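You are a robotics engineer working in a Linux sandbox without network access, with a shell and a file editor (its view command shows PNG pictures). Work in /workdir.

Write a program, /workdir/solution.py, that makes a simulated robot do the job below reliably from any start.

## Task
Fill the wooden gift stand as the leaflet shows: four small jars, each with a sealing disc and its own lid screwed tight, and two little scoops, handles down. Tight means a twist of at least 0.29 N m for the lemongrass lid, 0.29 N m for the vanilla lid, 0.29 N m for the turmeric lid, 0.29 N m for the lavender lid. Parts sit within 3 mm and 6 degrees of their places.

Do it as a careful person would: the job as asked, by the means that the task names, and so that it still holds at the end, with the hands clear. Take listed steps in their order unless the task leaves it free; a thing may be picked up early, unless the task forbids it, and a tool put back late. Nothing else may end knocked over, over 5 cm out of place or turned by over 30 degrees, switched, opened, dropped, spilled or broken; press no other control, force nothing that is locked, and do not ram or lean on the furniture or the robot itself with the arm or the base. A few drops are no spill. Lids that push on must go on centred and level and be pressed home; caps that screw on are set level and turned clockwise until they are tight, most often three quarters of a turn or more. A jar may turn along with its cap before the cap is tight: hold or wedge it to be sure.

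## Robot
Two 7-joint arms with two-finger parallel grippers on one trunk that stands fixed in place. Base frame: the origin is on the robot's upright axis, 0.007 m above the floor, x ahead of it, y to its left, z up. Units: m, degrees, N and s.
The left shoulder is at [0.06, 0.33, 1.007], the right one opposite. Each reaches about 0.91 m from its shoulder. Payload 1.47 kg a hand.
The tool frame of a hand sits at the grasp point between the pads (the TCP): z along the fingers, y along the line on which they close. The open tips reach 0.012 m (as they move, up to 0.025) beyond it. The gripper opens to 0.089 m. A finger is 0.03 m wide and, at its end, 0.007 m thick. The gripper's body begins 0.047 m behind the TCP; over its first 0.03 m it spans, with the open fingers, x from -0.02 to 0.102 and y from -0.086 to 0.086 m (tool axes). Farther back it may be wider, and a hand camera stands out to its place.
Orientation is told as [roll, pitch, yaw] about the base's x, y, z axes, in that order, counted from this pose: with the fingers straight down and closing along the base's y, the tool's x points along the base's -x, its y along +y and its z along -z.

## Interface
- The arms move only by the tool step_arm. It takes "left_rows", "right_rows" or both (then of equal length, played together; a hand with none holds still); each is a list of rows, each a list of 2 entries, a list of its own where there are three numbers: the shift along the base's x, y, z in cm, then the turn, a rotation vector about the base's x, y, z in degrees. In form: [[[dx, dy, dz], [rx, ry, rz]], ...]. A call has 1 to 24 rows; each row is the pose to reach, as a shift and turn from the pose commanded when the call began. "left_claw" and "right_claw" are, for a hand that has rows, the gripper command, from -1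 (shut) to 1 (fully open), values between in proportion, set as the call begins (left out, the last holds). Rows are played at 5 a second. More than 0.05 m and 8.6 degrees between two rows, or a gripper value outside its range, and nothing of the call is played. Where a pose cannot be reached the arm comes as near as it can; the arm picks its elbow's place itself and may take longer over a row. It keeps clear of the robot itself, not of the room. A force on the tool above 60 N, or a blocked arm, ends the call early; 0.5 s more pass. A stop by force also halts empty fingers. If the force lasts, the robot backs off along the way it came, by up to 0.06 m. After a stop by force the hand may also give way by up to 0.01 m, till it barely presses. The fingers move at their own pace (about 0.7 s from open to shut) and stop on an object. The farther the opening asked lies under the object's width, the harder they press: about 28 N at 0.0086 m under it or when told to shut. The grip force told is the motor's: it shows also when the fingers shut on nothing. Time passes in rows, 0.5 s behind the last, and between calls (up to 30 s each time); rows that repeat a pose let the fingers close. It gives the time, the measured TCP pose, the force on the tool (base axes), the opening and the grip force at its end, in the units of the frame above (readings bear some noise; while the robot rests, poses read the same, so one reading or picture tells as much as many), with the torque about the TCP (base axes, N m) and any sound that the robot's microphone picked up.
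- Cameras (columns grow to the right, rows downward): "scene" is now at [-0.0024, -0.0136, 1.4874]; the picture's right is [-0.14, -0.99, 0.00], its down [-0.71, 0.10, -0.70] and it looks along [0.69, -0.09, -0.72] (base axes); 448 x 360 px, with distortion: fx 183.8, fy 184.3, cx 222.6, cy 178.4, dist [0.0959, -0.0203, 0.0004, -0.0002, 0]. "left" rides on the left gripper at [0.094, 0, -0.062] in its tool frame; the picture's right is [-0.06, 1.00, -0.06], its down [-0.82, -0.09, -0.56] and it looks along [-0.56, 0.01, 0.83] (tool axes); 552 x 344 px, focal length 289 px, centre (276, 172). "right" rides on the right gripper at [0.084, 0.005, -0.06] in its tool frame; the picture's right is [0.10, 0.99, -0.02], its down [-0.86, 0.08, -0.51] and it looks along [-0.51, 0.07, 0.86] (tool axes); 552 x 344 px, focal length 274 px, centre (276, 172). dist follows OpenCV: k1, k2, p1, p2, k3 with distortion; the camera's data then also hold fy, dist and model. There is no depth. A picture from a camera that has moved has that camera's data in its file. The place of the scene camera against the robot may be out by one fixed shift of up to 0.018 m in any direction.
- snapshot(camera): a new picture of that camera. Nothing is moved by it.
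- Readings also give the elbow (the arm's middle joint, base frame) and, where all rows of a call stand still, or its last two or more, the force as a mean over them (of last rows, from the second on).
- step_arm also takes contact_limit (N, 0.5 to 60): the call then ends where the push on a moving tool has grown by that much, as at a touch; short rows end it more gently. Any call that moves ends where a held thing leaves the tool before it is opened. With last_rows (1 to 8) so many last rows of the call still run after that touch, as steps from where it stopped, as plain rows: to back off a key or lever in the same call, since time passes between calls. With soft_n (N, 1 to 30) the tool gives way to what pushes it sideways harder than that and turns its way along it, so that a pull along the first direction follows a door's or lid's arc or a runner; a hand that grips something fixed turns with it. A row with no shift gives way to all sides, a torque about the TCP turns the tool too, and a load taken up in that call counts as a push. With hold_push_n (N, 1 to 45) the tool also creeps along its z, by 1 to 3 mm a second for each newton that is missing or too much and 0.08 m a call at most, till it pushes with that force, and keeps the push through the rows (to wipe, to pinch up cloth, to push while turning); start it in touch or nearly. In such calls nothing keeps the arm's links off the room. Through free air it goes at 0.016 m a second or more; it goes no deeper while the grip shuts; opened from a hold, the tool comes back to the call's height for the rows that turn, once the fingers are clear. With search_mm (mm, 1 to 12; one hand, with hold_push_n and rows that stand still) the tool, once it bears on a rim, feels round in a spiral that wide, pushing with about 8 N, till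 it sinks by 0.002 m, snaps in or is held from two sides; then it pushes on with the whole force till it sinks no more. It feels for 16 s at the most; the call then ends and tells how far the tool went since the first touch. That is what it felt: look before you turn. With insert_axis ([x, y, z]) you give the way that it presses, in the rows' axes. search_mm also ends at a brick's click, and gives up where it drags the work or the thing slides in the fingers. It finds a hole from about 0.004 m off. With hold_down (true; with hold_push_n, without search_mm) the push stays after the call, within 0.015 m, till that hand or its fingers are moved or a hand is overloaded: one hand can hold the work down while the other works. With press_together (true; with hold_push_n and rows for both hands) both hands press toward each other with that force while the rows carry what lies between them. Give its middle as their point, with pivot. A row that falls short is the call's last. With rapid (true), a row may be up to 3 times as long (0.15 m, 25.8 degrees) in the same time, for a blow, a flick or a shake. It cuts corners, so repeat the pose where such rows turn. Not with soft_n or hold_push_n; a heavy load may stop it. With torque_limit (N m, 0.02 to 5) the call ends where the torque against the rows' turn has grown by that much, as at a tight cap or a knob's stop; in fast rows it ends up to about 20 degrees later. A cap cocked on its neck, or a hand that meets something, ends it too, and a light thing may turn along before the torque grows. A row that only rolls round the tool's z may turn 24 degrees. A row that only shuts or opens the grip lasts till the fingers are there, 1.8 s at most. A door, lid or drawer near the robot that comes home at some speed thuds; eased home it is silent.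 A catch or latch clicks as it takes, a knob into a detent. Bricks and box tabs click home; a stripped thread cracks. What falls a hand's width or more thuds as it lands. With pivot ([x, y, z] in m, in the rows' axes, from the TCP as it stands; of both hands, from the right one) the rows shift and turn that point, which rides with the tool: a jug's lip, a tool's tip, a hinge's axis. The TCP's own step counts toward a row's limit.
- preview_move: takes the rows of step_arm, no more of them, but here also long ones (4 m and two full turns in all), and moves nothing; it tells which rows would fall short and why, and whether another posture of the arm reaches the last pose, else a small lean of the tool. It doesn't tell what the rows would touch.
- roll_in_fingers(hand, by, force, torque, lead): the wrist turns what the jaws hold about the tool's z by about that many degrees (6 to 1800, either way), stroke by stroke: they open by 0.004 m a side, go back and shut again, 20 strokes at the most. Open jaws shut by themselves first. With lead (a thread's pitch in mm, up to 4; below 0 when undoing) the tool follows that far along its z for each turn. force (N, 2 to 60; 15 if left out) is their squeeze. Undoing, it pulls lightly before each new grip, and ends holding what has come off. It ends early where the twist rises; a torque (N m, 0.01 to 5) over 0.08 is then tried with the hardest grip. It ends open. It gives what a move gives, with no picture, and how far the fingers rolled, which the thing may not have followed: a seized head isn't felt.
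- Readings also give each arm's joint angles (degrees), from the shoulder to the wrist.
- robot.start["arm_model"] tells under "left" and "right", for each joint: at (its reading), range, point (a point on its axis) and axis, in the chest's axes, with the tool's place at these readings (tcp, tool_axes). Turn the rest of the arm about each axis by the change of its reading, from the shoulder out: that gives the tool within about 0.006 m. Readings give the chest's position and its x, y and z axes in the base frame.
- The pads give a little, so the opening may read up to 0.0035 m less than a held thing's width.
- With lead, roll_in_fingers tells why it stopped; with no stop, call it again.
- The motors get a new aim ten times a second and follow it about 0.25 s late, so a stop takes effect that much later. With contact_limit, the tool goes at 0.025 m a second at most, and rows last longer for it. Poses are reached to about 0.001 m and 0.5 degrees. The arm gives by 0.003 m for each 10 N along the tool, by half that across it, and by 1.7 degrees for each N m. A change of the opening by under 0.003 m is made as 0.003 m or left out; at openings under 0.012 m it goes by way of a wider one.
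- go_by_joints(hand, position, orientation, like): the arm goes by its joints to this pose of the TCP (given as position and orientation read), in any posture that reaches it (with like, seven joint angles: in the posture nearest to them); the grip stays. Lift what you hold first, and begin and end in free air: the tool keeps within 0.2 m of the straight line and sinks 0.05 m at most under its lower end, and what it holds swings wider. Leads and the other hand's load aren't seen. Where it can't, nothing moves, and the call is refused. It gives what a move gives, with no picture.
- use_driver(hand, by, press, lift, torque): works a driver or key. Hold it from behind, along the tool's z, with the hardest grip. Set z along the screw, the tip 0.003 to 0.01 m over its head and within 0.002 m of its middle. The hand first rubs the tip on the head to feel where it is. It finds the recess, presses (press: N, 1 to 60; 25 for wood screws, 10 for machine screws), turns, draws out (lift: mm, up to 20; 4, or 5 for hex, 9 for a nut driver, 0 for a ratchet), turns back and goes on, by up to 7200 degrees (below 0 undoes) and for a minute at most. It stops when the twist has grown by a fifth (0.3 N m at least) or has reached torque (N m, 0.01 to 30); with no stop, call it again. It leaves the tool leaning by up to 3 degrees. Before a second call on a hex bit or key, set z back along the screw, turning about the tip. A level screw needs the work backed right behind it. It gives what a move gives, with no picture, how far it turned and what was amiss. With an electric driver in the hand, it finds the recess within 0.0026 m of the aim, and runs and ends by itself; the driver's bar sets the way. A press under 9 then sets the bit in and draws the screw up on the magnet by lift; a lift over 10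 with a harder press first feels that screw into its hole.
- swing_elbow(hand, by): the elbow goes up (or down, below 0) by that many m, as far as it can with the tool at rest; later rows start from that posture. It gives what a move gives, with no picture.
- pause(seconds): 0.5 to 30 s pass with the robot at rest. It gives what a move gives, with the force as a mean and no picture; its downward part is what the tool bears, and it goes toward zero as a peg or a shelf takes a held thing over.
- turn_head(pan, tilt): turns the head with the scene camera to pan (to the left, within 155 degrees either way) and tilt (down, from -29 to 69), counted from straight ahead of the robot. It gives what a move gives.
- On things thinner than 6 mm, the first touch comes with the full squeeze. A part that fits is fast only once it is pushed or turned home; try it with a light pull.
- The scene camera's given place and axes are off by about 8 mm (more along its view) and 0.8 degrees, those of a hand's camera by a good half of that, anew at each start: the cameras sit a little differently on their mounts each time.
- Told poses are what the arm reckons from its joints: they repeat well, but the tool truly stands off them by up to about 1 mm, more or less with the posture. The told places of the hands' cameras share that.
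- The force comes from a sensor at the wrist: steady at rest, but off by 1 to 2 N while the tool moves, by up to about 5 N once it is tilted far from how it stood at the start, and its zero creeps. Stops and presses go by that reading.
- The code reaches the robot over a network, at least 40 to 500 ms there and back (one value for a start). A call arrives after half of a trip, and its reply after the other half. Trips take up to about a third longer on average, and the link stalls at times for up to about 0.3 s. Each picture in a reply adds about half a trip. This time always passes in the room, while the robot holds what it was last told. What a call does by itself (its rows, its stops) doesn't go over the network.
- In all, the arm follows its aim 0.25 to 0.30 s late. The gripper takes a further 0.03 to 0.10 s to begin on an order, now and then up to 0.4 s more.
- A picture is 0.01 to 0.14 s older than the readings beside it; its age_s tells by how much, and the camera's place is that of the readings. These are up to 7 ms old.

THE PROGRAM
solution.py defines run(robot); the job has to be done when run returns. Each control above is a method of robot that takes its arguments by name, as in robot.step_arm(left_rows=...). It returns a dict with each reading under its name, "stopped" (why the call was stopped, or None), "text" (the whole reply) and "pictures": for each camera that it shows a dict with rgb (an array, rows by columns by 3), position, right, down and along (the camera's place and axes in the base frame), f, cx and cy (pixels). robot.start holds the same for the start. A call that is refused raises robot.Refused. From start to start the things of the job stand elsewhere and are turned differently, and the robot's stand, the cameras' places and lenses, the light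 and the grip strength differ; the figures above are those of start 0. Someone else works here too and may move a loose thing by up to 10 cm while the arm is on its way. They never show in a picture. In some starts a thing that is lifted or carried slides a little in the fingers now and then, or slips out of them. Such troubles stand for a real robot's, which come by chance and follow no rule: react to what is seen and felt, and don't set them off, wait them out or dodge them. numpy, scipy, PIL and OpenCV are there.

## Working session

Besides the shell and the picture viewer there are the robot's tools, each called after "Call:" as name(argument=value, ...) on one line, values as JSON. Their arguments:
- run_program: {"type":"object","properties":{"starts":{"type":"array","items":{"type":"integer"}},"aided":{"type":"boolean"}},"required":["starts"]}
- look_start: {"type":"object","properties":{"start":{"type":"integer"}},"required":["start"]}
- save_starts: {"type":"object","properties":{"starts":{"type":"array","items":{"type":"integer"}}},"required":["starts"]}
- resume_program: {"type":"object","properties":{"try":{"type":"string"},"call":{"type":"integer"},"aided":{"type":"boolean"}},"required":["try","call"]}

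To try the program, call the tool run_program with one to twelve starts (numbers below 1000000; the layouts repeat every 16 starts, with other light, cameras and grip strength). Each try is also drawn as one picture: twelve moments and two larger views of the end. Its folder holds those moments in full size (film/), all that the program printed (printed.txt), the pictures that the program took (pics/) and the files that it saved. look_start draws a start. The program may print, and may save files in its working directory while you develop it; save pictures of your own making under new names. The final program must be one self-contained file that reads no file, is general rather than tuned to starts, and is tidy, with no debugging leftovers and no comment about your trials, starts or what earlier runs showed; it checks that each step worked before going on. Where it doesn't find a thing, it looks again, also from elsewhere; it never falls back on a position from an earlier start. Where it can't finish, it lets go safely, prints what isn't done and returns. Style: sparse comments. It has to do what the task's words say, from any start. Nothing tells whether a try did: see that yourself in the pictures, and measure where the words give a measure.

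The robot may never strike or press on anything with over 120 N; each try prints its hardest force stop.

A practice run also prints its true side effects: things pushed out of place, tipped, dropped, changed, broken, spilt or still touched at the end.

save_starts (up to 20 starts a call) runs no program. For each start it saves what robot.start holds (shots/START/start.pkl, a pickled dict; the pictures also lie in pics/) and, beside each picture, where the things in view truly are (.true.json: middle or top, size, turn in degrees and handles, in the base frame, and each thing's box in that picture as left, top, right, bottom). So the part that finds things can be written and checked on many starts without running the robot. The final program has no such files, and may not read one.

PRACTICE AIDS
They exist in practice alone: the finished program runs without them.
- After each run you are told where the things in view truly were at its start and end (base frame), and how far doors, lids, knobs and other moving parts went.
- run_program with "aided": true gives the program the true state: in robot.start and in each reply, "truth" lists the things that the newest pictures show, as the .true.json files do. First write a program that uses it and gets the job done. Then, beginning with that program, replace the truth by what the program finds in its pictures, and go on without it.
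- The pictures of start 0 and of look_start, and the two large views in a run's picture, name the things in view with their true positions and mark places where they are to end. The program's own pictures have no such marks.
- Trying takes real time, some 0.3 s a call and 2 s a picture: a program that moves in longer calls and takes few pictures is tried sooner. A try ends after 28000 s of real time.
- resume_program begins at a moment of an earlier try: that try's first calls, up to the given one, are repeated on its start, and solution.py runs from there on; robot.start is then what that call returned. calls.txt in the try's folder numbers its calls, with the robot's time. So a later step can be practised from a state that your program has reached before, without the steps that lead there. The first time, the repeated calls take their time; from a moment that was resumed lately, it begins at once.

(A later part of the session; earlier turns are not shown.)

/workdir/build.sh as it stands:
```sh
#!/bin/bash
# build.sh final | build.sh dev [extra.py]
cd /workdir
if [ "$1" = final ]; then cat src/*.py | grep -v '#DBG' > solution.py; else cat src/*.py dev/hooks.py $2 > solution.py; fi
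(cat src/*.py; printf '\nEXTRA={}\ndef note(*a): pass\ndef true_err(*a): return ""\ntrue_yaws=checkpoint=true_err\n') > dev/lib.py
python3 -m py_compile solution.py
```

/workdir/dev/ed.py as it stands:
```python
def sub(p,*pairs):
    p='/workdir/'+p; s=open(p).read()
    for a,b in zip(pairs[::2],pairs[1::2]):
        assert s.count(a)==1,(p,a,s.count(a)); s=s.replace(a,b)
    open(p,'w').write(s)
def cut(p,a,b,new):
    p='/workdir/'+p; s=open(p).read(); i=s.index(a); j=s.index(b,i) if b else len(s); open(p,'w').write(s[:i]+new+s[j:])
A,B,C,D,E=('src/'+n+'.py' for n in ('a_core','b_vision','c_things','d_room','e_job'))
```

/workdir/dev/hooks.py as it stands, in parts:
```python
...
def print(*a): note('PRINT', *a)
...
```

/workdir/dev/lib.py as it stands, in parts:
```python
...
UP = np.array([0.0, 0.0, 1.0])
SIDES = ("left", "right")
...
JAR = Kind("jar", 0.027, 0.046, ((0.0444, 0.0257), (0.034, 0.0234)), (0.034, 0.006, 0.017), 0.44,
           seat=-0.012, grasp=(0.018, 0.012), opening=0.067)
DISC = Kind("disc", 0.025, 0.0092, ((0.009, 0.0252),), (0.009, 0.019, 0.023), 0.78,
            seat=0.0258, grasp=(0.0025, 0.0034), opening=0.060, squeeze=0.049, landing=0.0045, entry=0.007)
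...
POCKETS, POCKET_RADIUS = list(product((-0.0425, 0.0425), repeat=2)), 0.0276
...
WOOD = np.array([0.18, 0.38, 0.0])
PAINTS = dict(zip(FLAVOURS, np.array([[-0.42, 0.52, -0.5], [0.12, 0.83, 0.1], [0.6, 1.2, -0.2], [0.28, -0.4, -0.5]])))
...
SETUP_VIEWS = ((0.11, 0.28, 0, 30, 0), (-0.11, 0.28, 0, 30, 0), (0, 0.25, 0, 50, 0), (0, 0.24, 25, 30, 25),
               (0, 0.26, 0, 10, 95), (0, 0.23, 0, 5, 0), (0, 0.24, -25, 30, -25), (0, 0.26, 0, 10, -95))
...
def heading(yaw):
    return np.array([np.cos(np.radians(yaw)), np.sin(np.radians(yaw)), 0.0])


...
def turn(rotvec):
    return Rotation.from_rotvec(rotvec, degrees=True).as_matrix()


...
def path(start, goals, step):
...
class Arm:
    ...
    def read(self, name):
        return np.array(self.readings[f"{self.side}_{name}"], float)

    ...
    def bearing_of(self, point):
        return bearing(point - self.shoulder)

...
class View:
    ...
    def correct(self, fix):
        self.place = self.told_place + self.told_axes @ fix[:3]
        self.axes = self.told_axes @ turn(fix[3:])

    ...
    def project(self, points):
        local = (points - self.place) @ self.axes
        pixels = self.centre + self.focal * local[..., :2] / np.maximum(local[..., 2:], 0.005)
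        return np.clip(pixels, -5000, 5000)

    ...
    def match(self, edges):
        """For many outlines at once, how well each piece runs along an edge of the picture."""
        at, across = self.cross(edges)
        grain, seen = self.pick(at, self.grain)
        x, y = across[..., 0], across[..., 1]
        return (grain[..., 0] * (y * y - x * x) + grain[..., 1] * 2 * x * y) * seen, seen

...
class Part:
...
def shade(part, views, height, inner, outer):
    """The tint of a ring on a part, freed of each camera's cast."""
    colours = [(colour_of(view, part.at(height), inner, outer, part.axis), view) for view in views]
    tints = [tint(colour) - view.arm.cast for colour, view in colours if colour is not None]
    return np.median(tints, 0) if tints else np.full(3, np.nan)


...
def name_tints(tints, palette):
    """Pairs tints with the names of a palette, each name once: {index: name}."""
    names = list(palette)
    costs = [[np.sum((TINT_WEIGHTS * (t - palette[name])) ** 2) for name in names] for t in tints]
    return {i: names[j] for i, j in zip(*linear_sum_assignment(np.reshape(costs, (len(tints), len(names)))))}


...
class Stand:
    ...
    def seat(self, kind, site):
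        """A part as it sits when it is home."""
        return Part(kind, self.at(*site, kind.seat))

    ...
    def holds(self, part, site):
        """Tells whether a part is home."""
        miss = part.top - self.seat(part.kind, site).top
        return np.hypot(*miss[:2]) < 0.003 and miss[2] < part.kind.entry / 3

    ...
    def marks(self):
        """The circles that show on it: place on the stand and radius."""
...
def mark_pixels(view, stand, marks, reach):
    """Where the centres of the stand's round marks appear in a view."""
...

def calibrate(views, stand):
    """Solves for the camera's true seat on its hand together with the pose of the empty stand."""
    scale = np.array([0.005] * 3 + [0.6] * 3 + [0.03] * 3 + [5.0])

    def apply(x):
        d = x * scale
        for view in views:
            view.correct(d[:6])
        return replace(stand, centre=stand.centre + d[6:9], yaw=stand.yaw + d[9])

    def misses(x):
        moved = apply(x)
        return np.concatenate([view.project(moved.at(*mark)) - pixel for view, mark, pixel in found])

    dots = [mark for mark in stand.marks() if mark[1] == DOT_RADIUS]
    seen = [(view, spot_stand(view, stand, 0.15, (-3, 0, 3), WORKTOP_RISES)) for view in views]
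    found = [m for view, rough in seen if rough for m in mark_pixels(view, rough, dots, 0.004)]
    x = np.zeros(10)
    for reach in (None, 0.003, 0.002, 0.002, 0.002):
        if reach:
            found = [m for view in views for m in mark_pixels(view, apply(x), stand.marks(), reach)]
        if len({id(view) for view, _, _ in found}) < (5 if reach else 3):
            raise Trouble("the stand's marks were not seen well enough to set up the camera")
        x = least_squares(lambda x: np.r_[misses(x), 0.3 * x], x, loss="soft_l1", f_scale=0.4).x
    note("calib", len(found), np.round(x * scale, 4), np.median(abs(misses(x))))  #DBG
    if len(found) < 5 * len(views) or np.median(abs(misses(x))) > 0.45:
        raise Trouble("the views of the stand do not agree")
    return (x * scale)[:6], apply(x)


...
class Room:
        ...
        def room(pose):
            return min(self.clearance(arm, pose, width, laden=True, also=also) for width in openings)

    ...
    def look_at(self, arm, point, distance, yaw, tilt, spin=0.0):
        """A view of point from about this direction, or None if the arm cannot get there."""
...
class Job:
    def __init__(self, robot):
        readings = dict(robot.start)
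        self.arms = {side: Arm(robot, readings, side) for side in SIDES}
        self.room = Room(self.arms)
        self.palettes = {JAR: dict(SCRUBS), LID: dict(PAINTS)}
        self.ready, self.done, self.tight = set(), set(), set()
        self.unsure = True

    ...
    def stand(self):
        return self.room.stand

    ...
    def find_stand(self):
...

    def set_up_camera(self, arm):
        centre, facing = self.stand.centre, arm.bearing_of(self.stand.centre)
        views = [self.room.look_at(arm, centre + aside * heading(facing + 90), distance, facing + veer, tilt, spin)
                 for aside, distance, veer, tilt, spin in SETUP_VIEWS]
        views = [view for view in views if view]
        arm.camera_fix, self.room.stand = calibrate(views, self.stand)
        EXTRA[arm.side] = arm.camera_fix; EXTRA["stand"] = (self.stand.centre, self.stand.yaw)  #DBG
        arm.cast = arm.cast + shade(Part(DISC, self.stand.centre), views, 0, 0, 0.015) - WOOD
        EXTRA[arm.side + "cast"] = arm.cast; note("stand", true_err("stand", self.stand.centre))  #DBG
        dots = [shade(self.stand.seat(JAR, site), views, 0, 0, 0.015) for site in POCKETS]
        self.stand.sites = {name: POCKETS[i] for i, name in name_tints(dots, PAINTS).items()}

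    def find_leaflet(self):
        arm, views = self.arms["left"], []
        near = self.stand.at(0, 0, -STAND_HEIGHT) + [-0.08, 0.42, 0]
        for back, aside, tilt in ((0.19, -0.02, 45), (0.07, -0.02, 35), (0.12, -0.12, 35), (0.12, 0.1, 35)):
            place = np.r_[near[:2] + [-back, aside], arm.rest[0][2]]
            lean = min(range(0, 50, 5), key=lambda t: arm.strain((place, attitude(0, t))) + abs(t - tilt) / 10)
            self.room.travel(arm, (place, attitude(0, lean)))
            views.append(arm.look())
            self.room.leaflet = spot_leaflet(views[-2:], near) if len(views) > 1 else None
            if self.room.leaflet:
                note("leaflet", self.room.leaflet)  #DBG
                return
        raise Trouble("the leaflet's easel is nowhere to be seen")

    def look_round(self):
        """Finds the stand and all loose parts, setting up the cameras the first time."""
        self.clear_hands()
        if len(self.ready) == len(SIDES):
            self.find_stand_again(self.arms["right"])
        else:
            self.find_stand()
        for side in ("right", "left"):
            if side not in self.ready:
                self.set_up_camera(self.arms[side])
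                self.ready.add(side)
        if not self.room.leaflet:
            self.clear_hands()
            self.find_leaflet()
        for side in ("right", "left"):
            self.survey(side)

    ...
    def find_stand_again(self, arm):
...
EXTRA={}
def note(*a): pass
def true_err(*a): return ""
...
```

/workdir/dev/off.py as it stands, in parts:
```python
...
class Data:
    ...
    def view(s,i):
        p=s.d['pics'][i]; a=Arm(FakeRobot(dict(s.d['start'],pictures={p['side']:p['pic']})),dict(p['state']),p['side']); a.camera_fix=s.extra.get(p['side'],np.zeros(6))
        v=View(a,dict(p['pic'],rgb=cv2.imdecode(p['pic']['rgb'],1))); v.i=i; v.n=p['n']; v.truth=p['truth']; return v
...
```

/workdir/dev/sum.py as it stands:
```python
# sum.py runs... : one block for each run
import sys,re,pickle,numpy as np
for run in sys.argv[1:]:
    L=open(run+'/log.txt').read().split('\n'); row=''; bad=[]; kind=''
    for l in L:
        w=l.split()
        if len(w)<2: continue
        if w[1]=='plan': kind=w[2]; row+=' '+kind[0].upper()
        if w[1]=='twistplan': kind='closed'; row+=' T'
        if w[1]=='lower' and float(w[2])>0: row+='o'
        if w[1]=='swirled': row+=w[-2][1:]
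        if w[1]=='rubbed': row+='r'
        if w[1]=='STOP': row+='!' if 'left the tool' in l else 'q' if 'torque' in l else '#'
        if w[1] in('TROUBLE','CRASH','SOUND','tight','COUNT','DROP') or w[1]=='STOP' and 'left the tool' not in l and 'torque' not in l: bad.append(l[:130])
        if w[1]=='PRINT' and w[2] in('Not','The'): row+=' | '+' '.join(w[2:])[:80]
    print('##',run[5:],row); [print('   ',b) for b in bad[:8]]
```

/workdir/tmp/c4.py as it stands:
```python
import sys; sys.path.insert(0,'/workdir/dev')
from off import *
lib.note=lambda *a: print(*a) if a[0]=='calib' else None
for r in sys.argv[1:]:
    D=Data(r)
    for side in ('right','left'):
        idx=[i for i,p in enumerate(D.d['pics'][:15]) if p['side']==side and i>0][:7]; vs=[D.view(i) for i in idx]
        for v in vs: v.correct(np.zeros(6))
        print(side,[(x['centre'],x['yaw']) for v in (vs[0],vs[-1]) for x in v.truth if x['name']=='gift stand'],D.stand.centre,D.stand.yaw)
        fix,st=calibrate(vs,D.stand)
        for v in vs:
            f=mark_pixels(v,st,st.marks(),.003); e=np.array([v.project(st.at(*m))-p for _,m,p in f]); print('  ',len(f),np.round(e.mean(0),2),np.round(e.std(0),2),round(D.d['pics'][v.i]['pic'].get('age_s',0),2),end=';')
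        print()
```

```bash
cd /workdir; python3 dev/sum.py runs/026_* | cut -c1-170; for r in runs/026_*; do grep calib $r/log.txt | sed -n 2p | tr -d '[]' | awk '{printf "%s/%s ", $(NF-1), $NF}'; done
```

```text
## 026_start32  J J J J D0 D6 D10 D0 L Lo L Lo L T T T T S S | The stand is filled.
    [164] DROP disc [-32.  51.  75.]
    [264] DROP lid [   9. -298.   73.]
    [266] TROUBLE turmeric lid the lid slipped out of the fingers
## 026_start35  J J J J J D1 D!0 D!2 D1 L L L L L T T T T S S | The stand is filled.
    [70] DROP jar [ 56. 273. 141.]
    [71] SOUND ['heard: thud']
    [72] TROUBLE turmeric jar the jar slipped out of the fingers
    [175] TROUBLE lavender jar no hand can get at the jar
    [398] DROP lid [  23. -108.   61.]
    [400] TROUBLE lemongrass lid the lid slipped out of the fingers
## 026_start40  J J J J J D D!0 D!!2 D!0 D2 Lo L L L T T T T S S | The stand is filled.
    [92] DROP jar [-12. 112.  61.]
    [94] TROUBLE lemongrass jar the jar slipped out of the fingers
    [191] DROP disc [-81. -72.  68.]
    [199] TROUBLE turmeric disc the disc is not in the fingers as it should be
    [250] COUNT disc 6 4
## 026_start49  J J J J D11 D0 D9 D1 Lo L Lo Lo T T T T S S | The stand is filled.
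    [137] DROP jar [ 22. 336.  -6.]
    [486] DROP closed jar [42. 43. -7.]
## 026_start50  J J J J J J J J D2 D3 D1 L L L T T T S S | Not done: turmeric jar, turmeric disc, turmeric lid, tightening the turmeric lid
    [70] DROP jar [ 46. 282. 103.]
    [72] TROUBLE turmeric jar the jar slipped out of the fingers
    [136] TROUBLE turmeric jar the jar does not lie still
    [277] TROUBLE turmeric jar the jar is not in the fingers as it should be
    [349] TROUBLE turmeric jar the fingers did not get hold of the jar
    [419] TROUBLE turmeric jar the fingers did not get hold of the jar
    [477] COUNT jar 2 1
## 026_start52  J J J J D3 D!0 D0 D12 D3 L L L L L T T! Tq T T S Soo | The stand is filled.
    [222] DROP disc [ -52. -301.   57.]
    [237] TROUBLE lavender disc the disc is not in its place
    [409] DROP lid [  16. -247.   67.]
    [411] TROUBLE lavender lid the lid slipped out of the fingers
    [573] TROUBLE tightening the lemongrass lid the closed jar slipped out of the fingers
## 026_start53  J J J J J D!!6rrr D1rrrrrr D0rrr D0rrrrrrrrrrrr L L Loooooo L L L L L L L L Loooooo Loooooo Loooooo | Not done: turmeric lid, tightening the turmeric lid,
    [94] DROP jar [-65. 222.  64.]
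    [96] TROUBLE lemongrass jar the jar slipped out of the fingers
    [231] TROUBLE turmeric disc the disc does not go home
    [308] TROUBLE lemongrass disc the disc does not go home
    [353] TROUBLE lemongrass disc the disc does not go home
    [421] TROUBLE lavender disc the disc does not go home
    [490] TROUBLE vanilla disc the disc does not go home
    [545] TROUBLE lemongrass disc the disc does not go home
## 026_start55  J J J J D!!1 D24r D10 D1 L Lo L L L L T T T T S S | The stand is filled.
    [192] DROP disc [41. 45. 68.]
    [358] TROUBLE lavender lid the lid is no longer where it was
    [385] DROP lid [  -1. -274.   33.]
    [387] TROUBLE lavender lid the lid slipped out of the fingers
## 026_start58  J J J J D!0 D10 D!!0 L Lo Lo T T S S | Not done: lavender disc, lavender lid, tightening the lavender lid, vanilla disc
    [218] DROP disc [-103. -272.   60.]
    [233] TROUBLE lavender disc the disc is not in its place
    [249] TROUBLE lavender disc no hand can get at the disc
    [265] TROUBLE vanilla disc no hand can get at the disc
    [281] TROUBLE vanilla disc no hand can get at the disc
    [297] TROUBLE lavender disc no hand can get at the disc
    [313] TROUBLE lavender disc no hand can get at the disc
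    [329] TROUBLE vanilla disc no hand can get at the disc
## 026_start60  J J J J Jo D!!7 D3 D!!4 D0 L Lo L L T T T T S S | The stand is filled.
    [93] DROP jar [44. 41. 42.]
    [95] TROUBLE lemongrass jar the jar slipped out of the fingers
## 026_start61  J J J J D!13 D!5 D6 D0 D D D D L Lo Lo L T T T S S | Not done: vanilla disc, vanilla lid, tightening the vanilla lid.
    [241] DROP disc [ -17. -363.   68.]
    [256] TROUBLE vanilla disc the disc is not in its place
    [281] TROUBLE vanilla disc the fingers did not get hold of the disc
    [306] TROUBLE vanilla disc the fingers did not get hold of the disc
    [331] TROUBLE vanilla disc the fingers did not get hold of the disc
    [368] TROUBLE vanilla disc the fingers did not get hold of the disc
    [395] DROP lid [  55. -328.   70.]
    [397] TROUBLE turmeric lid the lid slipped out of the fingers
## 026_start63  J J J J J J D1 D6 D0 D8 L Lo L L T T To T S S S | The stand is filled.
    [85] TROUBLE lemongrass jar the jar does not lie still
    [135] DROP jar [ -8. 237. 104.]
    [136] SOUND ['heard: thud']
    [137] TROUBLE lavender jar the jar slipped out of the fingers
    [526] DROP closed jar [42. 42. -8.]
0.0248/0.2013 0.111/0.0901 0.1228/0.1624 -0.028/0.1300 -0.0525/0.1147 -0.119/0.1580 0.0436/0.0849 0.0762/0.0877 0.1407/0.1099 -0.1399/0.0976 0.028/0.0727 0.1061/0.0722 
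```

```bash
cd /workdir && grep -vE "speckle|PRINT|follow|examine|free" runs/026_start53/log.txt | awk '{n=substr($1,2)+0} n<=48 || (n>=118 && n<=235)' | grep -v survey | cut -c1-150 | head -75
```

```text
[0] == looking round
[7] spot_stand 0.8190
[23] calib 79 [-0.0007  0.     -0.0012 -0.1941 -0.4819 -0.0466 -0.0009  0.0043 -0.0003  0.0035] 0.1289
[23] stand ERR [-0.9  0.3  1.7] t0 gift
[41] calib 79 [ 0.004  -0.0025 -0.0039 -0.2525  0.3009  0.5723  0.0016  0.0002 -0.0024  0.0436] 0.0849
[41] stand ERR [ 0.6  0.5 -0.7] t0 gift
[46] leaflet Leaflet(corner=array([0.5246, 0.3425, 0.8973]), yaw=np.float64(3.0))
[118] take jar 0.8819 0.8111 0.0000 ERR [ 1.1  0.3 -0.7] t0 lemo
[123] load jar ERR [ 0.4  0.3 -0.7] t0 lemo
[125] load jar ERR [ 0.9  0.6 -1.2] t0 lemo
[125] track 0.9765 [0.8 0.2 0. ] 0.1000 ERR [ 0.3  0.4 -0.7] t0 gift
[127] load jar ERR [ 1.1  0.2 -0.9] t0 lemo
[129] lower 0.0000 -0.2000 ERR [ 0.2  0.1 -0.9] t0 lemo
[135] track 0.9709 [-0.1  0.   0. ] 0.0000 ERR [ 0.2  0.4 -0.7] t0 gift
[135] inspect jar 0.6840 [ 0.1  0.1 -0.4] 0.0000 ERR [ 0.2  0.6 -1.1] t0 lemo
[135] == lavender jar
[135] plan jar lavender left 20 100 -40 0.0000 3.1000 clear 9.3000
[140] take jar 0.7917 0.7919 0.0000 ERR [-0.3  0.6 -0.7] t0 lave
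[145] load jar ERR [-0.7  0.2 -0.2] t0 lave
[148] load jar ERR [ 0.6 -0.6 -0.2] t0 lave
[148] track 0.9892 [0.1 0.1 0. ] -0.0000 ERR [ 0.3  0.5 -0.7] t0 gift
[150] load jar ERR [ 0.1  0.3 -1. ] t0 lave
[152] lower 0.0000 -0.2000 ERR [ 0.6 -0.3 -0.9] t0 lave
[158] track 0.9630 [ 0. -0.  0.] -0.0000 ERR [ 0.3  0.5 -0.7] t0 gift
[158] inspect jar 0.7292 [0.1 0.6 0.6] 0.0000 ERR [ 0.5  0.1 -0.1] t0 lave
[158] == vanilla jar
[158] plan jar vanilla left 20 -50 -40 0.0000 0.8000 clear 18.2000
[164] take jar 0.8611 0.7575 0.0000 ERR [ 0.5 -0.  -0.7] t0 vani
[169] load jar ERR [ 0.4 -0.2 -0.9] t0 vani
[171] load jar ERR [ 0.2 -0.1 -0.2] t0 vani
[171] track 0.9854 [-0.  -0.1  0. ] 0.0000 ERR [ 0.3  0.4 -0.7] t0 gift
[173] load jar ERR [ 0.2  0.1 -0.4] t0 vani
[175] lower 0.0000 -0.4000 ERR [ 0.3 -0.1 -1.1] t0 vani
[181] track 0.9881 [-0.1  0.   0. ] 0.0000 ERR [ 0.2  0.5 -0.7] t0 gift
[181] inspect jar 0.6007 [0.3 0.1 1. ] 0.0000 ERR [0.5 0.6 0.3] t0 vani
[181] == turmeric disc
[181] plan disc  right 20 20 30 0.0000 0.4000 clear 9.9000
[186] take disc 1.0000 1.0000 0.0000 ERR [-1.4 -0.  -0.7] t0 seal
[190] STOP stopped in row 2 (right hand): the held thing left the tool; the commanded pose is now the measured one
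[191] STOP stopped in row 1 (right hand): the held thing left the tool; the commanded pose is now the measured one
[195] load disc ERR [-0.6  0.7  1.8] t0 seal
[197] load disc ERR [-0.9  0.1  2.2] t0 seal
[197] track 0.6370 [-1.1 -2.6  0. ] 0.3000 ERR [-0.9 -2.1 -0.7] t0 gift
[197] under 0.5417 [-0.2  1.3] ERR [-1.3 -1.2 -0.7] t0 turm
[199] load disc ERR [-0.3 -0.2  2. ] t0 seal
[201] eased ERR [-1.2 -0.2  1.6] t8 seal
[202] swirled ERR [-0.2  0.8  0.6] t6 seal
[208] track 0.6102 [-0.2 -0.1  0. ] 0.0000 ERR [-1.1 -2.3 -0.7] t0 gift
[208] inspect disc 0.9444 [-1.1  1.4  2.7] 0.6000 ERR [-0.3 -0.2  1.8] t0 seal
[212] rubbed ERR [-2.3 -1.2  3.8] t2 seal
[217] track 0.6619 [0.1 0.3 0. ] -0.0000 ERR [-1.  -2.  -0.7] t0 gift
[217] inspect disc 0.9653 [-0.2  1.   2.9] 1.2000 ERR [-1.2 -0.3  2. ] t0 seal
[221] rubbed ERR [-1.2 -1.3  4. ] t2 seal
[226] track 0.6373 [ 0.  -0.4  0. ] 0.1000 ERR [-1.  -2.3 -0.7] t0 gift
[226] inspect disc 0.9722 [-0.2  1.4  3. ] 1.2000 ERR [-0.2 -0.3  2.2] t0 seal
[230] rubbed ERR [-1.2 -0.3  3.2] t1 seal
[231] TROUBLE turmeric disc the disc does not go home
[231] == turmeric disc
[235] spot_stand 0.7824
[235] refound 0.8350 ERR [-0.7 -0.2 -0.7] t0 gift
```

```bash
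cd /workdir && for p in 020 023 025 026; do for r in runs/${p}_*; do grep "\] stand ERR" $r/log.txt | tr -d '[]' | awk '{printf "%s,", $6}'; printf "  "; done; echo; done; grep calib runs/026_*/log.txt | awk '{printf "%s ", $NF}'; python3 - <<'E'
import re
s=open('/workdir/tmp/c4.py').read().replace("[:15]","[:17]").replace("[:7]","[:8]").replace(",round(D.d['pics'][v.i]['pic'].get('age_s',0),2)","")
open('/workdir/tmp/c4.py','w').write(s)
E
echo; python3 tmp/c4.py runs/026_start53
```

```text
-0.9,-0.5,  -0.1,-0.8,  0.2,0.1,  -0.8,0.1,  -0.2,-0.9,  -0.6,0.1,  -0.6,-1.1,  0.7,-0.1,  
-0.8,-0.8,  -0.4,-0.4,  0.1,-0.,  0.5,-0.5,  -0.1,-0.,  0.1,-0.1,  -0.5,0.7,  0.3,-0.4,  -0.5,-1.,  -0.5,-0.,  0.3,0.2,  0.5,0.3,  
-0.3,-1.2,  -1.,-0.7,  -0.8,-0.9,    0.2,0.2,  -0.4,0.4,  -0.1,-0.7,  -0.6,-0.1,  -0.2,-1.3,  0.7,0.2,  -0.9,-0.4,  -1.2,0.2,  
-0.2,-0.6,  -0.6,-0.7,  -0.3,-1.3,  -1.2,-1.4,  -0.6,-0.3,  0.1,0.5,  1.7,-0.7,  -0.,-0.2,  -0.,2.2,  -0.5,-0.1,  0.5,-0.2,  -0.3,0.2,  
0.0861 0.2013 0.0662 0.0901 0.0991 0.1624 0.1197 0.1300 0.1081 0.1147 0.0870 0.1580 0.1289 0.0849 0.0708 0.0877 0.0842 0.1099 0.0886 0.0976 0.0746 0.0727 0.1078 0.0722 
right [([0.624, -0.044, 0.907], -88.0), ([0.624, -0.044, 0.907], -88.0)] [ 0.6246 -0.0435  0.9153] -87.95297028043304
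calib 79 [-0.0007  0.     -0.0012 -0.1944 -0.4818 -0.0453 -0.0016 -0.0002  0.0024 -0.0451] 0.12456443179956977
   10 [-0.02 -0.06] [0.11 0.09];   10 [ 0.17 -0.05] [0.15 0.1 ];   10 [-0.45  0.11] [0.11 0.13];   10 [ 0.28 -0.06] [0.14 0.12];   10 [-0.08  0.03] [0.2  0.14];   10 [0.05 0.17] [0.07 0.17];   10 [-0.12  0.05] [0.08 0.1 ];   9 [ 0.06 -0.26] [0.33 0.15];
left [([0.624, -0.044, 0.907], -88.0), ([0.624, -0.044, 0.907], -88.0)] [ 0.6246 -0.0435  0.9153] -87.95297028043304
calib 78 [ 0.0041 -0.0025 -0.0039 -0.2505  0.292   0.5621 -0.     -0.     -0.      0.011 ] 0.08290077839842525
   8 [ 0.1  -0.03] [0.06 0.23];   10 [-0.11  0.01] [0.09 0.07];   10 [0.11 0.07] [0.08 0.14];   10 [ 0.01 -0.16] [0.09 0.09];   10 [0.   0.11] [0.08 0.19];   10 [-0.01  0.05] [0.05 0.08];   10 [-0.11 -0.  ] [0.1 0.1];   10 [ 0.03 -0.19] [0.13 0.2 ];
```

```bash
cd /workdir && cat > tmp/c5.py <<'E'
import sys,re; sys.path.insert(0,'/workdir/dev')
from off import *
res={}
for r in sorted(glob.glob('/workdir/runs/02[36]_*'))[int(sys.argv[1])::2]:
    D=Data(r); ns=[int(x) for x in re.findall(r'\[(\d+)\] calib',open(r+'/log.txt').read())]
    T=[x for x in D.truth if 'stand' in x['name']][0]; true=np.array([*T['centre'][:2],T['foot_top_z'][1]])
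    views=[D.view(i) for i,p in enumerate(D.d['pics']) if i and p['n']<=ns[1]]; obs=[]
    for side in SIDES:
        vs=[v for v in views if v.arm.side==side]; _,st=calibrate(vs,D.stand)
        for v in vs:
            f=mark_pixels(v,st,st.marks(),.002); obs.append((v,np.array([m for _,m,_ in f]),np.array([p for *_,p in f])))
    out=[]
    for sw,rot,w in ((1e-7,1e-7,.3),(.0005,1e-7,.15),(.0005,.05,.15)):
        scale=np.array([.03]*3+[5.]+([.005]*3+[.6]*3)*2+([sw]*3+[rot]*3)*len(obs))
        def misses(x):
            d=x*scale; fx=dict(zip(SIDES,d[4:16].reshape(2,6))); R=turn((D.stand.yaw+d[3])*UP); o=[]
            for (v,m,p),s in zip(obs,d[16:].reshape(-1,6)):
                v.correct(fx[v.arm.side]+s); o.append((v.project(D.stand.centre+d[:3]+m@R.T)-p).ravel())
            return np.r_[np.concatenate(o),w*x]
        x=least_squares(misses,np.zeros(len(scale)),loss='soft_l1',f_scale=.4,max_nfev=12).x; d=x*scale
        out.append((1000*(D.stand.centre+d[:3]-true),d[4:16],D.stand.centre+d[:3],D.stand.yaw+d[3]))
    res[r]=out
pickle.dump(res,open(f'/workdir/tmp/c5_{sys.argv[1]}.pkl','wb'))
E
for k in 0 1; do OMP_NUM_THREADS=1 python3 tmp/c5.py $k & done; wait; python3 - <<'E'
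import pickle,numpy as np
np.set_printoptions(precision=2,suppress=True,linewidth=200)
R={**pickle.load(open('tmp/c5_0.pkl','rb')),**pickle.load(open('tmp/c5_1.pkl','rb'))}
for p in ('023','026'):
  for k in range(3):
    e=np.array([v[k][0] for r,v in sorted(R.items()) if p in r]); print(p,k,e.mean(0),e.std(0),np.round(e[:,2],1))
E
```

```text
023 0 [-0.03 -0.   -0.02] [0.43 0.44 0.61] [-0.9  0.4  0.6  0.   0.4 -0.1 -0.   0.3 -1.6  0.2  0.2  0.3]
023 1 [-0.01 -0.07 -0.08] [0.4  0.5  0.61] [-0.8  0.4  0.8  0.3 -0.2 -0.3 -0.2  0.1 -1.7  0.2  0.2  0.2]
023 2 [-0.02 -0.06 -0.08] [0.4 0.5 0.6] [-0.7  0.4  0.7  0.3 -0.2 -0.3 -0.2  0.  -1.7  0.2  0.2  0.2]
026 0 [-0.1   0.16 -0.01] [0.43 0.46 0.76] [ 0.3 -0.5 -1.2 -1.  -0.2  1.   0.3 -0.2  1.7  0.3  0.  -0.5]
026 1 [-0.1   0.17 -0.  ] [0.4  0.47 0.9 ] [ 0.3 -0.5 -1.6 -1.1 -0.1  1.1  0.3 -0.4  2.   0.4  0.1 -0.4]
026 2 [-0.14  0.18 -0.  ] [0.38 0.46 0.95] [ 0.3 -0.5 -1.6 -1.  -0.2  1.1  0.3 -0.5  2.2  0.2  0.1 -0.4]
```

```bash
cd /workdir && cat > tmp/c6.py <<'E'
import sys,re; sys.path.insert(0,'/workdir/dev')
from off import *
res={}
for r in sorted(glob.glob('/workdir/runs/02[0356]_*'))[int(sys.argv[1])::2]:
    D=Data(r); ns=[int(x) for x in re.findall(r'\[(\d+)\] calib',open(r+'/log.txt').read())]
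    if 'left' not in D.extra: continue
    T=[x for x in D.truth if 'stand' in x['name']][0]; true=np.array([*T['centre'][:2],T['foot_top_z'][1]])
    views=[D.view(i) for i,p in enumerate(D.d['pics']) if i and p['n']<=ns[1]]; obs={}
    for side in SIDES:
        vs=[v for v in views if v.arm.side==side]; _,st=calibrate(vs,D.stand); obs[side]=[]
        for v in vs:
            f=mark_pixels(v,st,st.marks(),.002); obs[side].append((v.told_place,v.told_axes,v.focal,v.centre,np.array([m for _,m,_ in f]),np.array([p for *_,p in f])))
    res[r[-11:].strip('/')]=(true,D.stand.centre,D.stand.yaw,obs)
pickle.dump(res,open(f'/workdir/tmp/c6_{sys.argv[1]}.pkl','wb'))
E
for k in 0 1; do OMP_NUM_THREADS=1 python3 tmp/c6.py $k & done; wait; cat > tmp/c7.py <<'E'
import sys; sys.path.insert(0,'/workdir/dev')
from off import *
R={**pickle.load(open('tmp/c6_0.pkl','rb')),**pickle.load(open('tmp/c6_1.pkl','rb'))}
def solve(obs,c,yaw):
    scale=np.array([.005]*3+[.6]*3+[.03]*3+[5.])
    def misses(x):
        d=x*scale; Q=turn((yaw+d[9])*UP); o=[]
        for P,A,f,cc,m,p in obs:
            l=(c+d[6:9]+m@Q.T-P-A@d[:3])@A@turn(d[3:6]); o.append((cc+f*l[:,:2]/l[:,2:]-p).ravel())
        return np.r_[np.concatenate(o),.3*x]
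    return least_squares(misses,np.zeros(10),loss='soft_l1',f_scale=.4).x*scale
for name,sel,pat in (('old',slice(None),'02[035]'),('all',slice(None),'026'),('no lateral',slice(2,None),'026'),('one',slice(1,None),'026')):
    import re
    e=np.array([[1000*(c[2]+solve(o[s][sel],c,y)[8]-t[2]) for s in SIDES] for r,(t,c,y,o) in sorted(R.items()) if re.match(pat,r)])
    print(name,len(e),e.mean(0),e.std(0),'avg',e.mean(1).std().round(2),'diff',np.diff(e).std().round(2),np.round(np.diff(e).ravel(),1)[:12])
E
python3 tmp/c7.py
```

```text
old 31 [-0.3078 -0.2743] [0.5169 0.5117] avg 0.41 diff 0.63 [-0.4  0.7  0.1 -0.8  0.2 -0.7  0.5  0.8  0.1  0.   0.2  1. ]
all 12 [-0.2094 -0.118 ] [0.9081 0.6987] avg 0.62 diff 1.05 [ 0.4  0.1  1.   0.1 -0.3 -0.4  2.4  0.2 -2.2 -0.5  0.8 -0.5]
no lateral 12 [-0.2152 -0.1193] [0.905  0.6865] avg 0.62 diff 1.02 [ 0.5  0.   1.   0.1 -0.3 -0.2  2.3  0.1 -2.2 -0.5  0.7 -0.6]
one 12 [-0.2074 -0.1166] [0.9083 0.6965] avg 0.62 diff 1.04 [ 0.4  0.1  1.   0.1 -0.3 -0.3  2.4  0.1 -2.2 -0.5  0.8 -0.5]
```

```bash
cd /workdir && cat > dev/insp.py <<'E'
import sys,re,numpy as np,collections
for r in sys.argv[1:]:
    d=collections.defaultdict(list)
    for l in open(r+'/log.txt'):
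        m=re.match(r'\[\d+\] inspect (closed jar|\w+) [\d.]+ \[(.*?)\] ([\d.]+) ERR \[(.*?)\]',l)
        if m: d[m[1]].append((float(m[2].split()[2]),float(m[4].split()[2]),np.hypot(*map(float,m[2].split()[:2]))))
    print(r[5:],*[f"{k[:3]} z{max(x[0] for x in v):.1f} e{np.median([x[1] for x in v]):.1f} xy{max(x[2] for x in v):.1f} |" for k,v in d.items()])
E
python3 dev/insp.py runs/023_* runs/026_*
```

```text
023_start16 jar z1.0 e-1.3 xy0.8 | sco z0.2 e-1.0 xy1.1 |
023_start18 jar z2.3 e-0.4 xy0.9 | dis z0.8 e0.1 xy1.2 | lid z0.3 e-0.3 xy1.0 | clo z0.2 e-0.5 xy1.2 | sco z0.0 e-0.5 xy0.5 |
023_start19 jar z1.2 e-0.6 xy1.4 | dis z0.6 e0.2 xy1.6 | lid z0.0 e-0.2 xy0.9 | clo z0.2 e-0.1 xy1.0 | sco z0.2 e-0.1 xy0.4 |
023_start20 jar z-0.0 e-0.9 xy1.0 | dis z1.4 e0.4 xy0.9 | lid z1.4 e-0.2 xy1.5 | clo z0.0 e-0.6 xy0.9 | sco z0.7 e-0.2 xy0.2 |
023_start21 jar z0.6 e-0.4 xy1.1 | dis z4.3 e0.3 xy1.1 | lid z0.6 e0.2 xy1.1 | clo z0.7 e0.4 xy0.9 | sco z0.2 e0.0 xy0.6 |
023_start23 jar z1.0 e-0.2 xy0.9 | dis z0.7 e0.2 xy0.6 | lid z0.1 e-0.1 xy1.2 | clo z0.3 e0.0 xy1.2 | sco z0.8 e0.3 xy0.5 |
023_start24 jar z2.2 e0.7 xy1.4 | dis z-0.3 e-0.2 xy1.7 | lid z-0.6 e-0.4 xy1.7 | clo z0.1 e0.6 xy1.2 | sco z0.3 e0.9 xy0.6 |
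023_start26 jar z0.8 e-0.8 xy1.0 | dis z1.5 e0.7 xy1.2 | lid z1.3 e-0.5 xy1.1 | clo z0.3 e-0.2 xy1.2 | sco z0.5 e-0.8 xy0.7 |
023_start27 jar z-0.7 e-1.9 xy1.1 | dis z1.0 e-0.3 xy1.3 | lid z0.8 e-0.4 xy0.9 | clo z-0.2 e-1.4 xy1.2 | sco z0.7 e-0.6 xy0.6 |
023_start28 jar z0.6 e-0.3 xy1.1 | dis z-0.2 e-0.5 xy1.5 | lid z-0.8 e-0.8 xy1.0 | clo z0.3 e0.0 xy0.8 | sco z0.3 e0.2 xy0.4 |
023_start29 jar z0.6 e0.6 xy0.9 | dis z0.8 e0.3 xy1.0 | lid z0.4 e-0.6 xy1.3 | clo z0.4 e0.3 xy0.7 | sco z0.1 e0.2 xy0.4 |
023_start30 jar z1.2 e0.6 xy0.9 | dis z1.0 e0.9 xy0.7 | lid z1.3 e1.0 xy1.0 | clo z0.5 e0.4 xy1.3 | sco z3.7 e1.8 xy0.6 |
026_start32 jar z1.8 e-0.8 xy1.1 | dis z0.9 e0.0 xy0.9 | lid z0.8 e0.0 xy1.0 | clo z0.1 e-0.7 xy1.2 | sco z0.6 e-0.8 xy0.4 |
026_start35 jar z0.3 e-0.9 xy0.7 | dis z0.2 e-0.8 xy0.8 | lid z0.3 e-0.9 xy0.9 | clo z-0.0 e-0.8 xy0.8 | sco z0.8 e-0.4 xy0.7 |
026_start40 jar z0.7 e-1.0 xy1.1 | dis z1.6 e-0.1 xy0.7 | lid z1.5 e0.0 xy0.9 | clo z-0.0 e-1.4 xy0.8 | sco z0.6 e-1.1 xy0.4 |
026_start49 jar z0.5 e-1.5 xy0.7 | dis z0.6 e-0.2 xy1.0 | lid z0.4 e-1.3 xy0.8 | clo z0.6 e-1.1 xy1.3 | sco z0.4 e-1.0 xy0.7 |
026_start50 jar z1.4 e-1.0 xy1.1 | dis z0.5 e0.1 xy0.8 | lid z-0.0 e-0.5 xy1.1 | clo z0.1 e-0.3 xy0.5 | sco z0.6 e0.0 xy0.5 |
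026_start52 jar z0.1 e-0.2 xy0.8 | dis z0.3 e0.3 xy1.2 | lid z0.1 e-0.7 xy0.7 | clo z0.7 e0.4 xy1.4 | sco z0.5 e0.9 xy1.1 |
026_start53 jar z1.0 e-0.6 xy0.6 | dis z3.6 e2.2 xy3.4 | lid z10.4 e-3.0 xy8.0 |
026_start55 jar z0.5 e-0.2 xy0.8 | dis z6.4 e0.0 xy1.6 | lid z0.2 e-0.1 xy0.9 | clo z0.2 e-0.2 xy1.2 | sco z0.9 e0.4 xy0.5 |
026_start58 jar z-0.2 e1.2 xy2.2 | dis z-1.5 e0.5 xy1.0 | lid z-0.3 e0.2 xy1.1 | clo z-0.2 e1.8 xy1.1 | sco z0.5 e1.6 xy0.6 |
026_start60 jar z-0.1 e-1.1 xy0.9 | dis z0.1 e-0.2 xy0.9 | lid z-0.3 e-0.5 xy0.9 | clo z0.7 e0.5 xy1.1 | sco z0.4 e0.3 xy0.6 |
026_start61 jar z1.1 e0.8 xy0.6 | dis z1.1 e0.6 xy1.1 | lid z1.1 e-0.5 xy0.9 | clo z0.5 e0.0 xy1.1 | sco z0.5 e0.0 xy0.6 |
026_start63 jar z1.2 e0.2 xy0.9 | dis z0.7 e0.3 xy1.0 | lid z0.1 e0.1 xy1.1 | clo z-0.1 e-0.1 xy1.3 | sco z8.6 e1.9 xy1.8 |
```

```bash
cd /workdir && grep -n "self.ready\|def set_up_camera\|def calibrate\|entry / 3" src/*.py && python3 - <<'E'
import sys; sys.path.insert(0,'dev')
from ed import *
sub(C,"def calibrate(views, stand):","def calibrate(views, stand, rise=0.03):",
'''together with the pose of the empty stand."""
    scale = np.array([0.005] * 3 + [0.6] * 3 + [0.03] * 3 + [5.0])''','''together with the pose of the empty stand."""
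    scale = np.array([0.005] * 3 + [0.6] * 3 + [0.03, 0.03, rise, 5.0])''',
"miss[2] < part.kind.entry / 3","miss[2] < max(part.kind.entry / 3, 0.0026)")
cut(E,"    def set_up_camera(self","    def find_leaflet",'''    def circle_stand(self, arm):
        centre, facing = self.stand.centre, arm.bearing_of(self.stand.centre)
        views = [self.room.look_at(arm, centre + aside * heading(facing + 90), distance, facing + veer, tilt, spin)
                 for aside, distance, veer, tilt, spin in SETUP_VIEWS]
        return [view for view in views if view]

    def set_up_cameras(self):
        """Calibrates both hand cameras on the empty stand, so that they agree on its height, and reads its dots."""
        sights, heights = {}, []
        for arm in reversed(self.arms.values()):
            sights[arm] = self.circle_stand(arm)
            _, self.room.stand = calibrate(sights[arm], self.stand)
            heights.append(self.stand.centre[2])
        self.stand.centre[2] = np.mean(heights)
        for arm, views in sights.items():
            arm.camera_fix, self.room.stand = calibrate(views, self.stand, rise=0)
            arm.cast = arm.cast + shade(Part(DISC, self.stand.centre), views, 0, 0, 0.015) - WOOD
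            EXTRA[arm.side] = arm.camera_fix; EXTRA["stand"] = (self.stand.centre, self.stand.yaw)  #DBG
            EXTRA[arm.side + "cast"] = arm.cast; note("stand", true_err("stand", self.stand.centre))  #DBG
        dots = [shade(self.stand.seat(JAR, site), sum(sights.values(), []), 0, 0, 0.015) for site in POCKETS]
        self.stand.sites = {name: POCKETS[i] for i, name in name_tints(dots, PAINTS).items()}

''')
cut(E,"        if len(self.ready) == len(SIDES):","        if not self.room.leaflet:",'''        if self.stand and self.stand.sites:
            self.find_stand_again(self.arms["right"])
        else:
            self.find_stand()
            self.set_up_cameras()
''')
sub(E,"self.ready, self.done, self.tight = set(), set(), set()","self.done, self.tight = set(), set()")
E
./build.sh dev; grep -E "survey jar|plan jar|take jar|TROUBLE.*jar|DROP jar|COUNT" runs/026_start35/log.txt | cut -c1-130
```

```text
src/c_things.py:292:        return np.hypot(*miss[:2]) < 0.003 and miss[2] < part.kind.entry / 3
src/c_things.py:361:def calibrate(views, stand):
src/e_job.py:20:        self.ready, self.done, self.tight = set(), set(), set()
src/e_job.py:51:    def set_up_camera(self, arm):
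src/e_job.py:80:        if len(self.ready) == len(SIDES):
src/e_job.py:85:            if side not in self.ready:
src/e_job.py:87:                self.ready.add(side)
[59] survey jar lemongrass 0.8496 0 ERR [ 0.6 -0.1 -0.3] t0 lemo
[59] survey jar vanilla 0.8417 0 ERR [ 0.1 -0.2 -0.7] t0 vani
[59] survey jar lavender 0.8388 0 ERR [ 0.7  0.1 -1.8] t0 lave
[59] survey jar turmeric 0.7838 0 ERR [ 0.2 -0.3 -0.1] t0 turm
[59] plan jar turmeric left 45 50 -60 0.0000 8.2000 clear 10.5000
[64] take jar 0.7431 0.7667 0.0000 ERR [ 0.6 -0.4 -0.7] t0 turm
[70] DROP jar [ 56. 273. 141.]
[72] TROUBLE turmeric jar the jar slipped out of the fingers
[131] survey jar lemongrass 0.8334 0 ERR [ 0.2  0.9 -0.6] t0 vani
[131] survey jar vanilla 0.8312 0 ERR [ 0.8  0.2 -1.9] t0 lave
[131] survey jar lavender 0.4458 0 ERR [ 139.3 -114.8   -1.6] t0 lemo
[131] survey jar turmeric 0.8012 1 ERR [ 1.1  0.7 -2.3] t0 turm
[131] plan jar turmeric left 20 0 -20 0.0000 0.3000 clear 41.0000
[136] take jar 0.8611 0.8184 0.3000 ERR [ 0.7  0.1 -1.8] t0 turm
[153] plan jar lemongrass left 20 10 -20 0.0000 0.3000 clear 21.1000
[158] take jar 0.8889 0.8092 0.0000 ERR [ 0.2  0.1 -0.7] t0 vani
[175] TROUBLE lavender jar no hand can get at the jar
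[191] survey jar vanilla 0.8253 0 ERR [ 0.7 -0.7 -1.8] t0 lave
[191] survey jar lavender 0.7498 0 ERR [ 1.9 -0.6 -4. ] t0 lemo
[191] plan jar lavender left 20 10 -30 0.0000 0.3000 clear 18.8000
[196] take jar 0.9792 0.8025 0.0000 ERR [ 0.7 -0.4 -0.7] t0 lemo
[213] plan jar vanilla left 20 10 -30 0.0000 0.8000 clear 11.0000
[218] take jar 0.9583 0.8008 0.0000 ERR [ 0.9 -0.5 -0.7] t0 lave
```

```bash
cd /workdir && grep -E "survey jar t|plan jar t|take jar.*turm|free|follow|TROUBLE.*jar|DROP jar|COUNT" runs/026_start50/log.txt | awk '{n=substr($1,2)+0} (n>70 && n<=136) || (n>255 && n<=420)' | cut -c1-130; echo; grep -E "TROUBLE" runs/026_start53/log.txt | tail -n +12 | cut -c1-100 | awk '{$1="";$2=""; print}' | uniq -c | head -30
```

```text
[72] TROUBLE turmeric jar the jar slipped out of the fingers
[131] survey jar turmeric 0.5024 29 ERR [-15.2 -10.4  22.2] t90 turm
[131] plan jar turmeric left 25 30 -40 0.0000 4.4000 clear 13.6000
[136] free -0.0065 18.5000 4.4000
[136] take jar 0.4861 0.3229 0.0000 ERR [-0.2 -0.8  2.7] t90 turm
[136] TROUBLE turmeric jar the jar does not lie still
[263] plan jar turmeric left 15 60 -60 0.0000 2.3000 clear 18.9000
[268] free -0.0381 40.0000 11.2000
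[268] take jar 0.5000 0.7030 0.0000 ERR [-0.7 -0.1  3.7] t90 turm
[273] follow 0.2955 [  1.5  -8.1 -12. ]
[277] TROUBLE turmeric jar the jar is not in the fingers as it should be
[337] survey jar turmeric 0.5384 25 ERR [ 7.1 -3.1 13.4] t90 turm
[337] plan jar turmeric left 20 10 -80 0.0000 2.9000 clear 21.9000
[343] free 0.0142 22.2000 2.3000
[343] take jar 0.5764 0.6931 0.0000 ERR [ 1.9  0.5 11.7] t90 turm
[349] TROUBLE turmeric jar the fingers did not get hold of the jar
[407] survey jar turmeric 0.5290 20 ERR [ 2.4 -8.5 17.2] t90 turm
[407] plan jar turmeric left 20 10 -100 0.0000 4.6000 clear 26.2000
[413] free -0.0723 40.1000 12.4000
[413] take jar 0.4653 0.5203 0.0000 ERR [-0.5  0.3 11.7] t90 turm
[419] TROUBLE turmeric jar the fingers did not get hold of the jar

      1   lavender lid the hand fell short of its goal
      1   lavender lid the fingers lost the lid
      2   vanilla lid the disc is not in its place
      1   turmeric lid the lid does not go home
      1   turmeric lid the lid is not in its place
      1   lavender lid the lid is not in its place
      1   lavender lid the disc is not in its place
      1   lavender disc the disc is not in its place
      2   lavender disc it is nowhere to be seen
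      1   vanilla lid the lid did not go home
      1   vanilla lid it is nowhere to be seen
      1   turmeric lid the lid did not go home
      1   vanilla lid there is no clear way for the hand
      2   right scoop there is no clear way for the hand
      2   left scoop there is no clear way for the hand
      2   right scoop there is no clear way for the hand
      2   left scoop there is no clear way for the hand
      1   right scoop there is no clear way for the hand
      1   left scoop there is no clear way for the hand
      3   clearing the hands there is no clear way for the hand
```

```bash
cd /workdir && grep -n "TROUBLE" runs/026_start53/log.txt | sed -n 9,27p | cut -c1-90 | awk '{print $1,$3,$4}' | tr '\n' ';'; echo; n=$(grep -n "== lavender lid" runs/026_start53/log.txt | head -1 | cut -d: -f1); sed -n "$n,\$p" runs/026_start53/log.txt | grep -vE "speckle|PRINT|examine|free|survey|spot_stand" | head -42 | cut -c1-160
```

```text
399:[635] lemongrass disc;419:[668] turmeric lid;441:[701] turmeric lid;472:[773] lavender lid;498:[860] lavender lid;517:[928] vanilla lid;541:[982] vanilla lid;607:[1196] turmeric lid;618:[1229] turmeric lid;631:[1291] lavender lid;651:[1365] lavender lid;665:[1429] lavender disc;686:[1487] lavender disc;708:[1545] lavender disc;751:[1638] vanilla lid;774:[1696] vanilla lid;816:[1788] turmeric lid;860:[1876] vanilla lid;863:[1877] right scoop;
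[701] == lavender lid
[705] refound 0.8250 ERR [-0.6  0.7 -0.7] t0 gift
[742] plan lid lavender right 20 -20 50 0.0000 1.3000 clear 18.6000
[747] take lid 0.9583 0.8993 0.7000 ERR [-1.   0.9  2.1] t0 lave
[752] follow 0.6944 [ 0.2  0.  -0.3] 0.6806 [ 0.1 -0.  -0.4] 0.6000
[752] load lid ERR [-0.1  0.8  1.9] t0 lave
[754] follow 0.7708 [ 0.1 -0.2  0.2] 0.7778 [ 0.1 -0.4  0.1] 0.9000
[754] load lid ERR [-1.1 -0.1  2.5] t1 lave
[754] track 0.7979 [-0.3 -1.4  0. ] 0.3000 ERR [-1.  -0.7 -0.7] t0 gift
[754] under 0.5139 [0.3 1.2] ERR [-0.4 -0.7 37.1] t0 lave
[756] follow 0.7361 [-0.   0.5 -0. ] 0.7361 [ 0.   0.3 -0.2] 1.1000
[756] load lid ERR [-0.8  0.6  1.7] t1 lave
[758] lower 0.0000 8.6000 ERR [-0.3  0.2  2.2] t1 lave
[760] lower 0.6000 8.6000 ERR [-0.7  0.2  2.2] t1 lave
[762] lower 1.2000 8.4000 ERR [-0.9  0.2  2. ] t1 lave
[764] lower 1.8000 6.9000 ERR [-0.2  0.3  2.5] t1 lave
[766] lower 2.4000 2.4000 ERR [-0.2  0.6  2. ] t0 lave
[768] lower 3.0000 2.5000 ERR [-0.4  0.7  2.1] t1 lave
[770] lower 3.6000 2.5000 ERR [-0.2  0.8  2.1] t0 lave
[772] follow 0.7639 [-0.3 -0.2 -0.3] 0.7500 [-0.1 -0.2 -0.3] 0.8000
[772] load lid ERR [-0.7  0.4  2.5] t1 lave
[773] TROUBLE lavender lid the hand fell short of its goal
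[773] == lavender lid
[779] refound 0.6667 ERR [ 0.1  0.  -0.7] t0 gift
[827] COUNT lid 5 4
[835] plan lid lavender right 20 0 70 0.0000 4.3000 clear 22.2000
[837] SOUND ['heard: thud']
[841] take lid 1.0000 0.9931 0.9000 ERR [-0.9  1.   2.1] t0 vani
[846] follow 0.7847 [0.3 0.  0.2] 0.7778 [ 0.1 -0.  -0.1] 0.5000
[846] load lid ERR [-0.3  0.3  2.5] t0 vani
[848] follow 0.7500 [-0.  -0.1  0. ] 0.7500 [-0.1 -0.4 -0.3] 0.7000
[848] load lid ERR [-0.5 -0.2  2.9] t1 vani
[848] track 0.8208 [-1.  -0.4  0. ] 0.6000 ERR [-0.9 -0.3 -0.7] t0 gift
[848] under 0.4583 [-0.6 -0.2] ERR [  2.5 -85.2  37.1] t0 turm
[850] follow 0.6944 [ 0.2  0.1 -0.4] 0.7500 [ 0.3 -0.2 -0.7] 1.3000
[850] load lid ERR [-1.2  0.9  2.4] t1 vani
[852] lower 0.0000 -6.1000 ERR [-0.4  0.6  2.5] t1 vani
[853] stroke 320 [-0.2  0.   0.3] -0.0199 ERR [-1.4 -0.4 12.3] t1 vani lid-120
[860] TROUBLE lavender lid the fingers lost the lid
[860] == vanilla lid
[863] refound 0.8100 ERR [-0.   0.7 -0.7] t0 gift
[912] plan lid vanilla right 20 50 50 0.0000 1.9000 clear 9.8000
```

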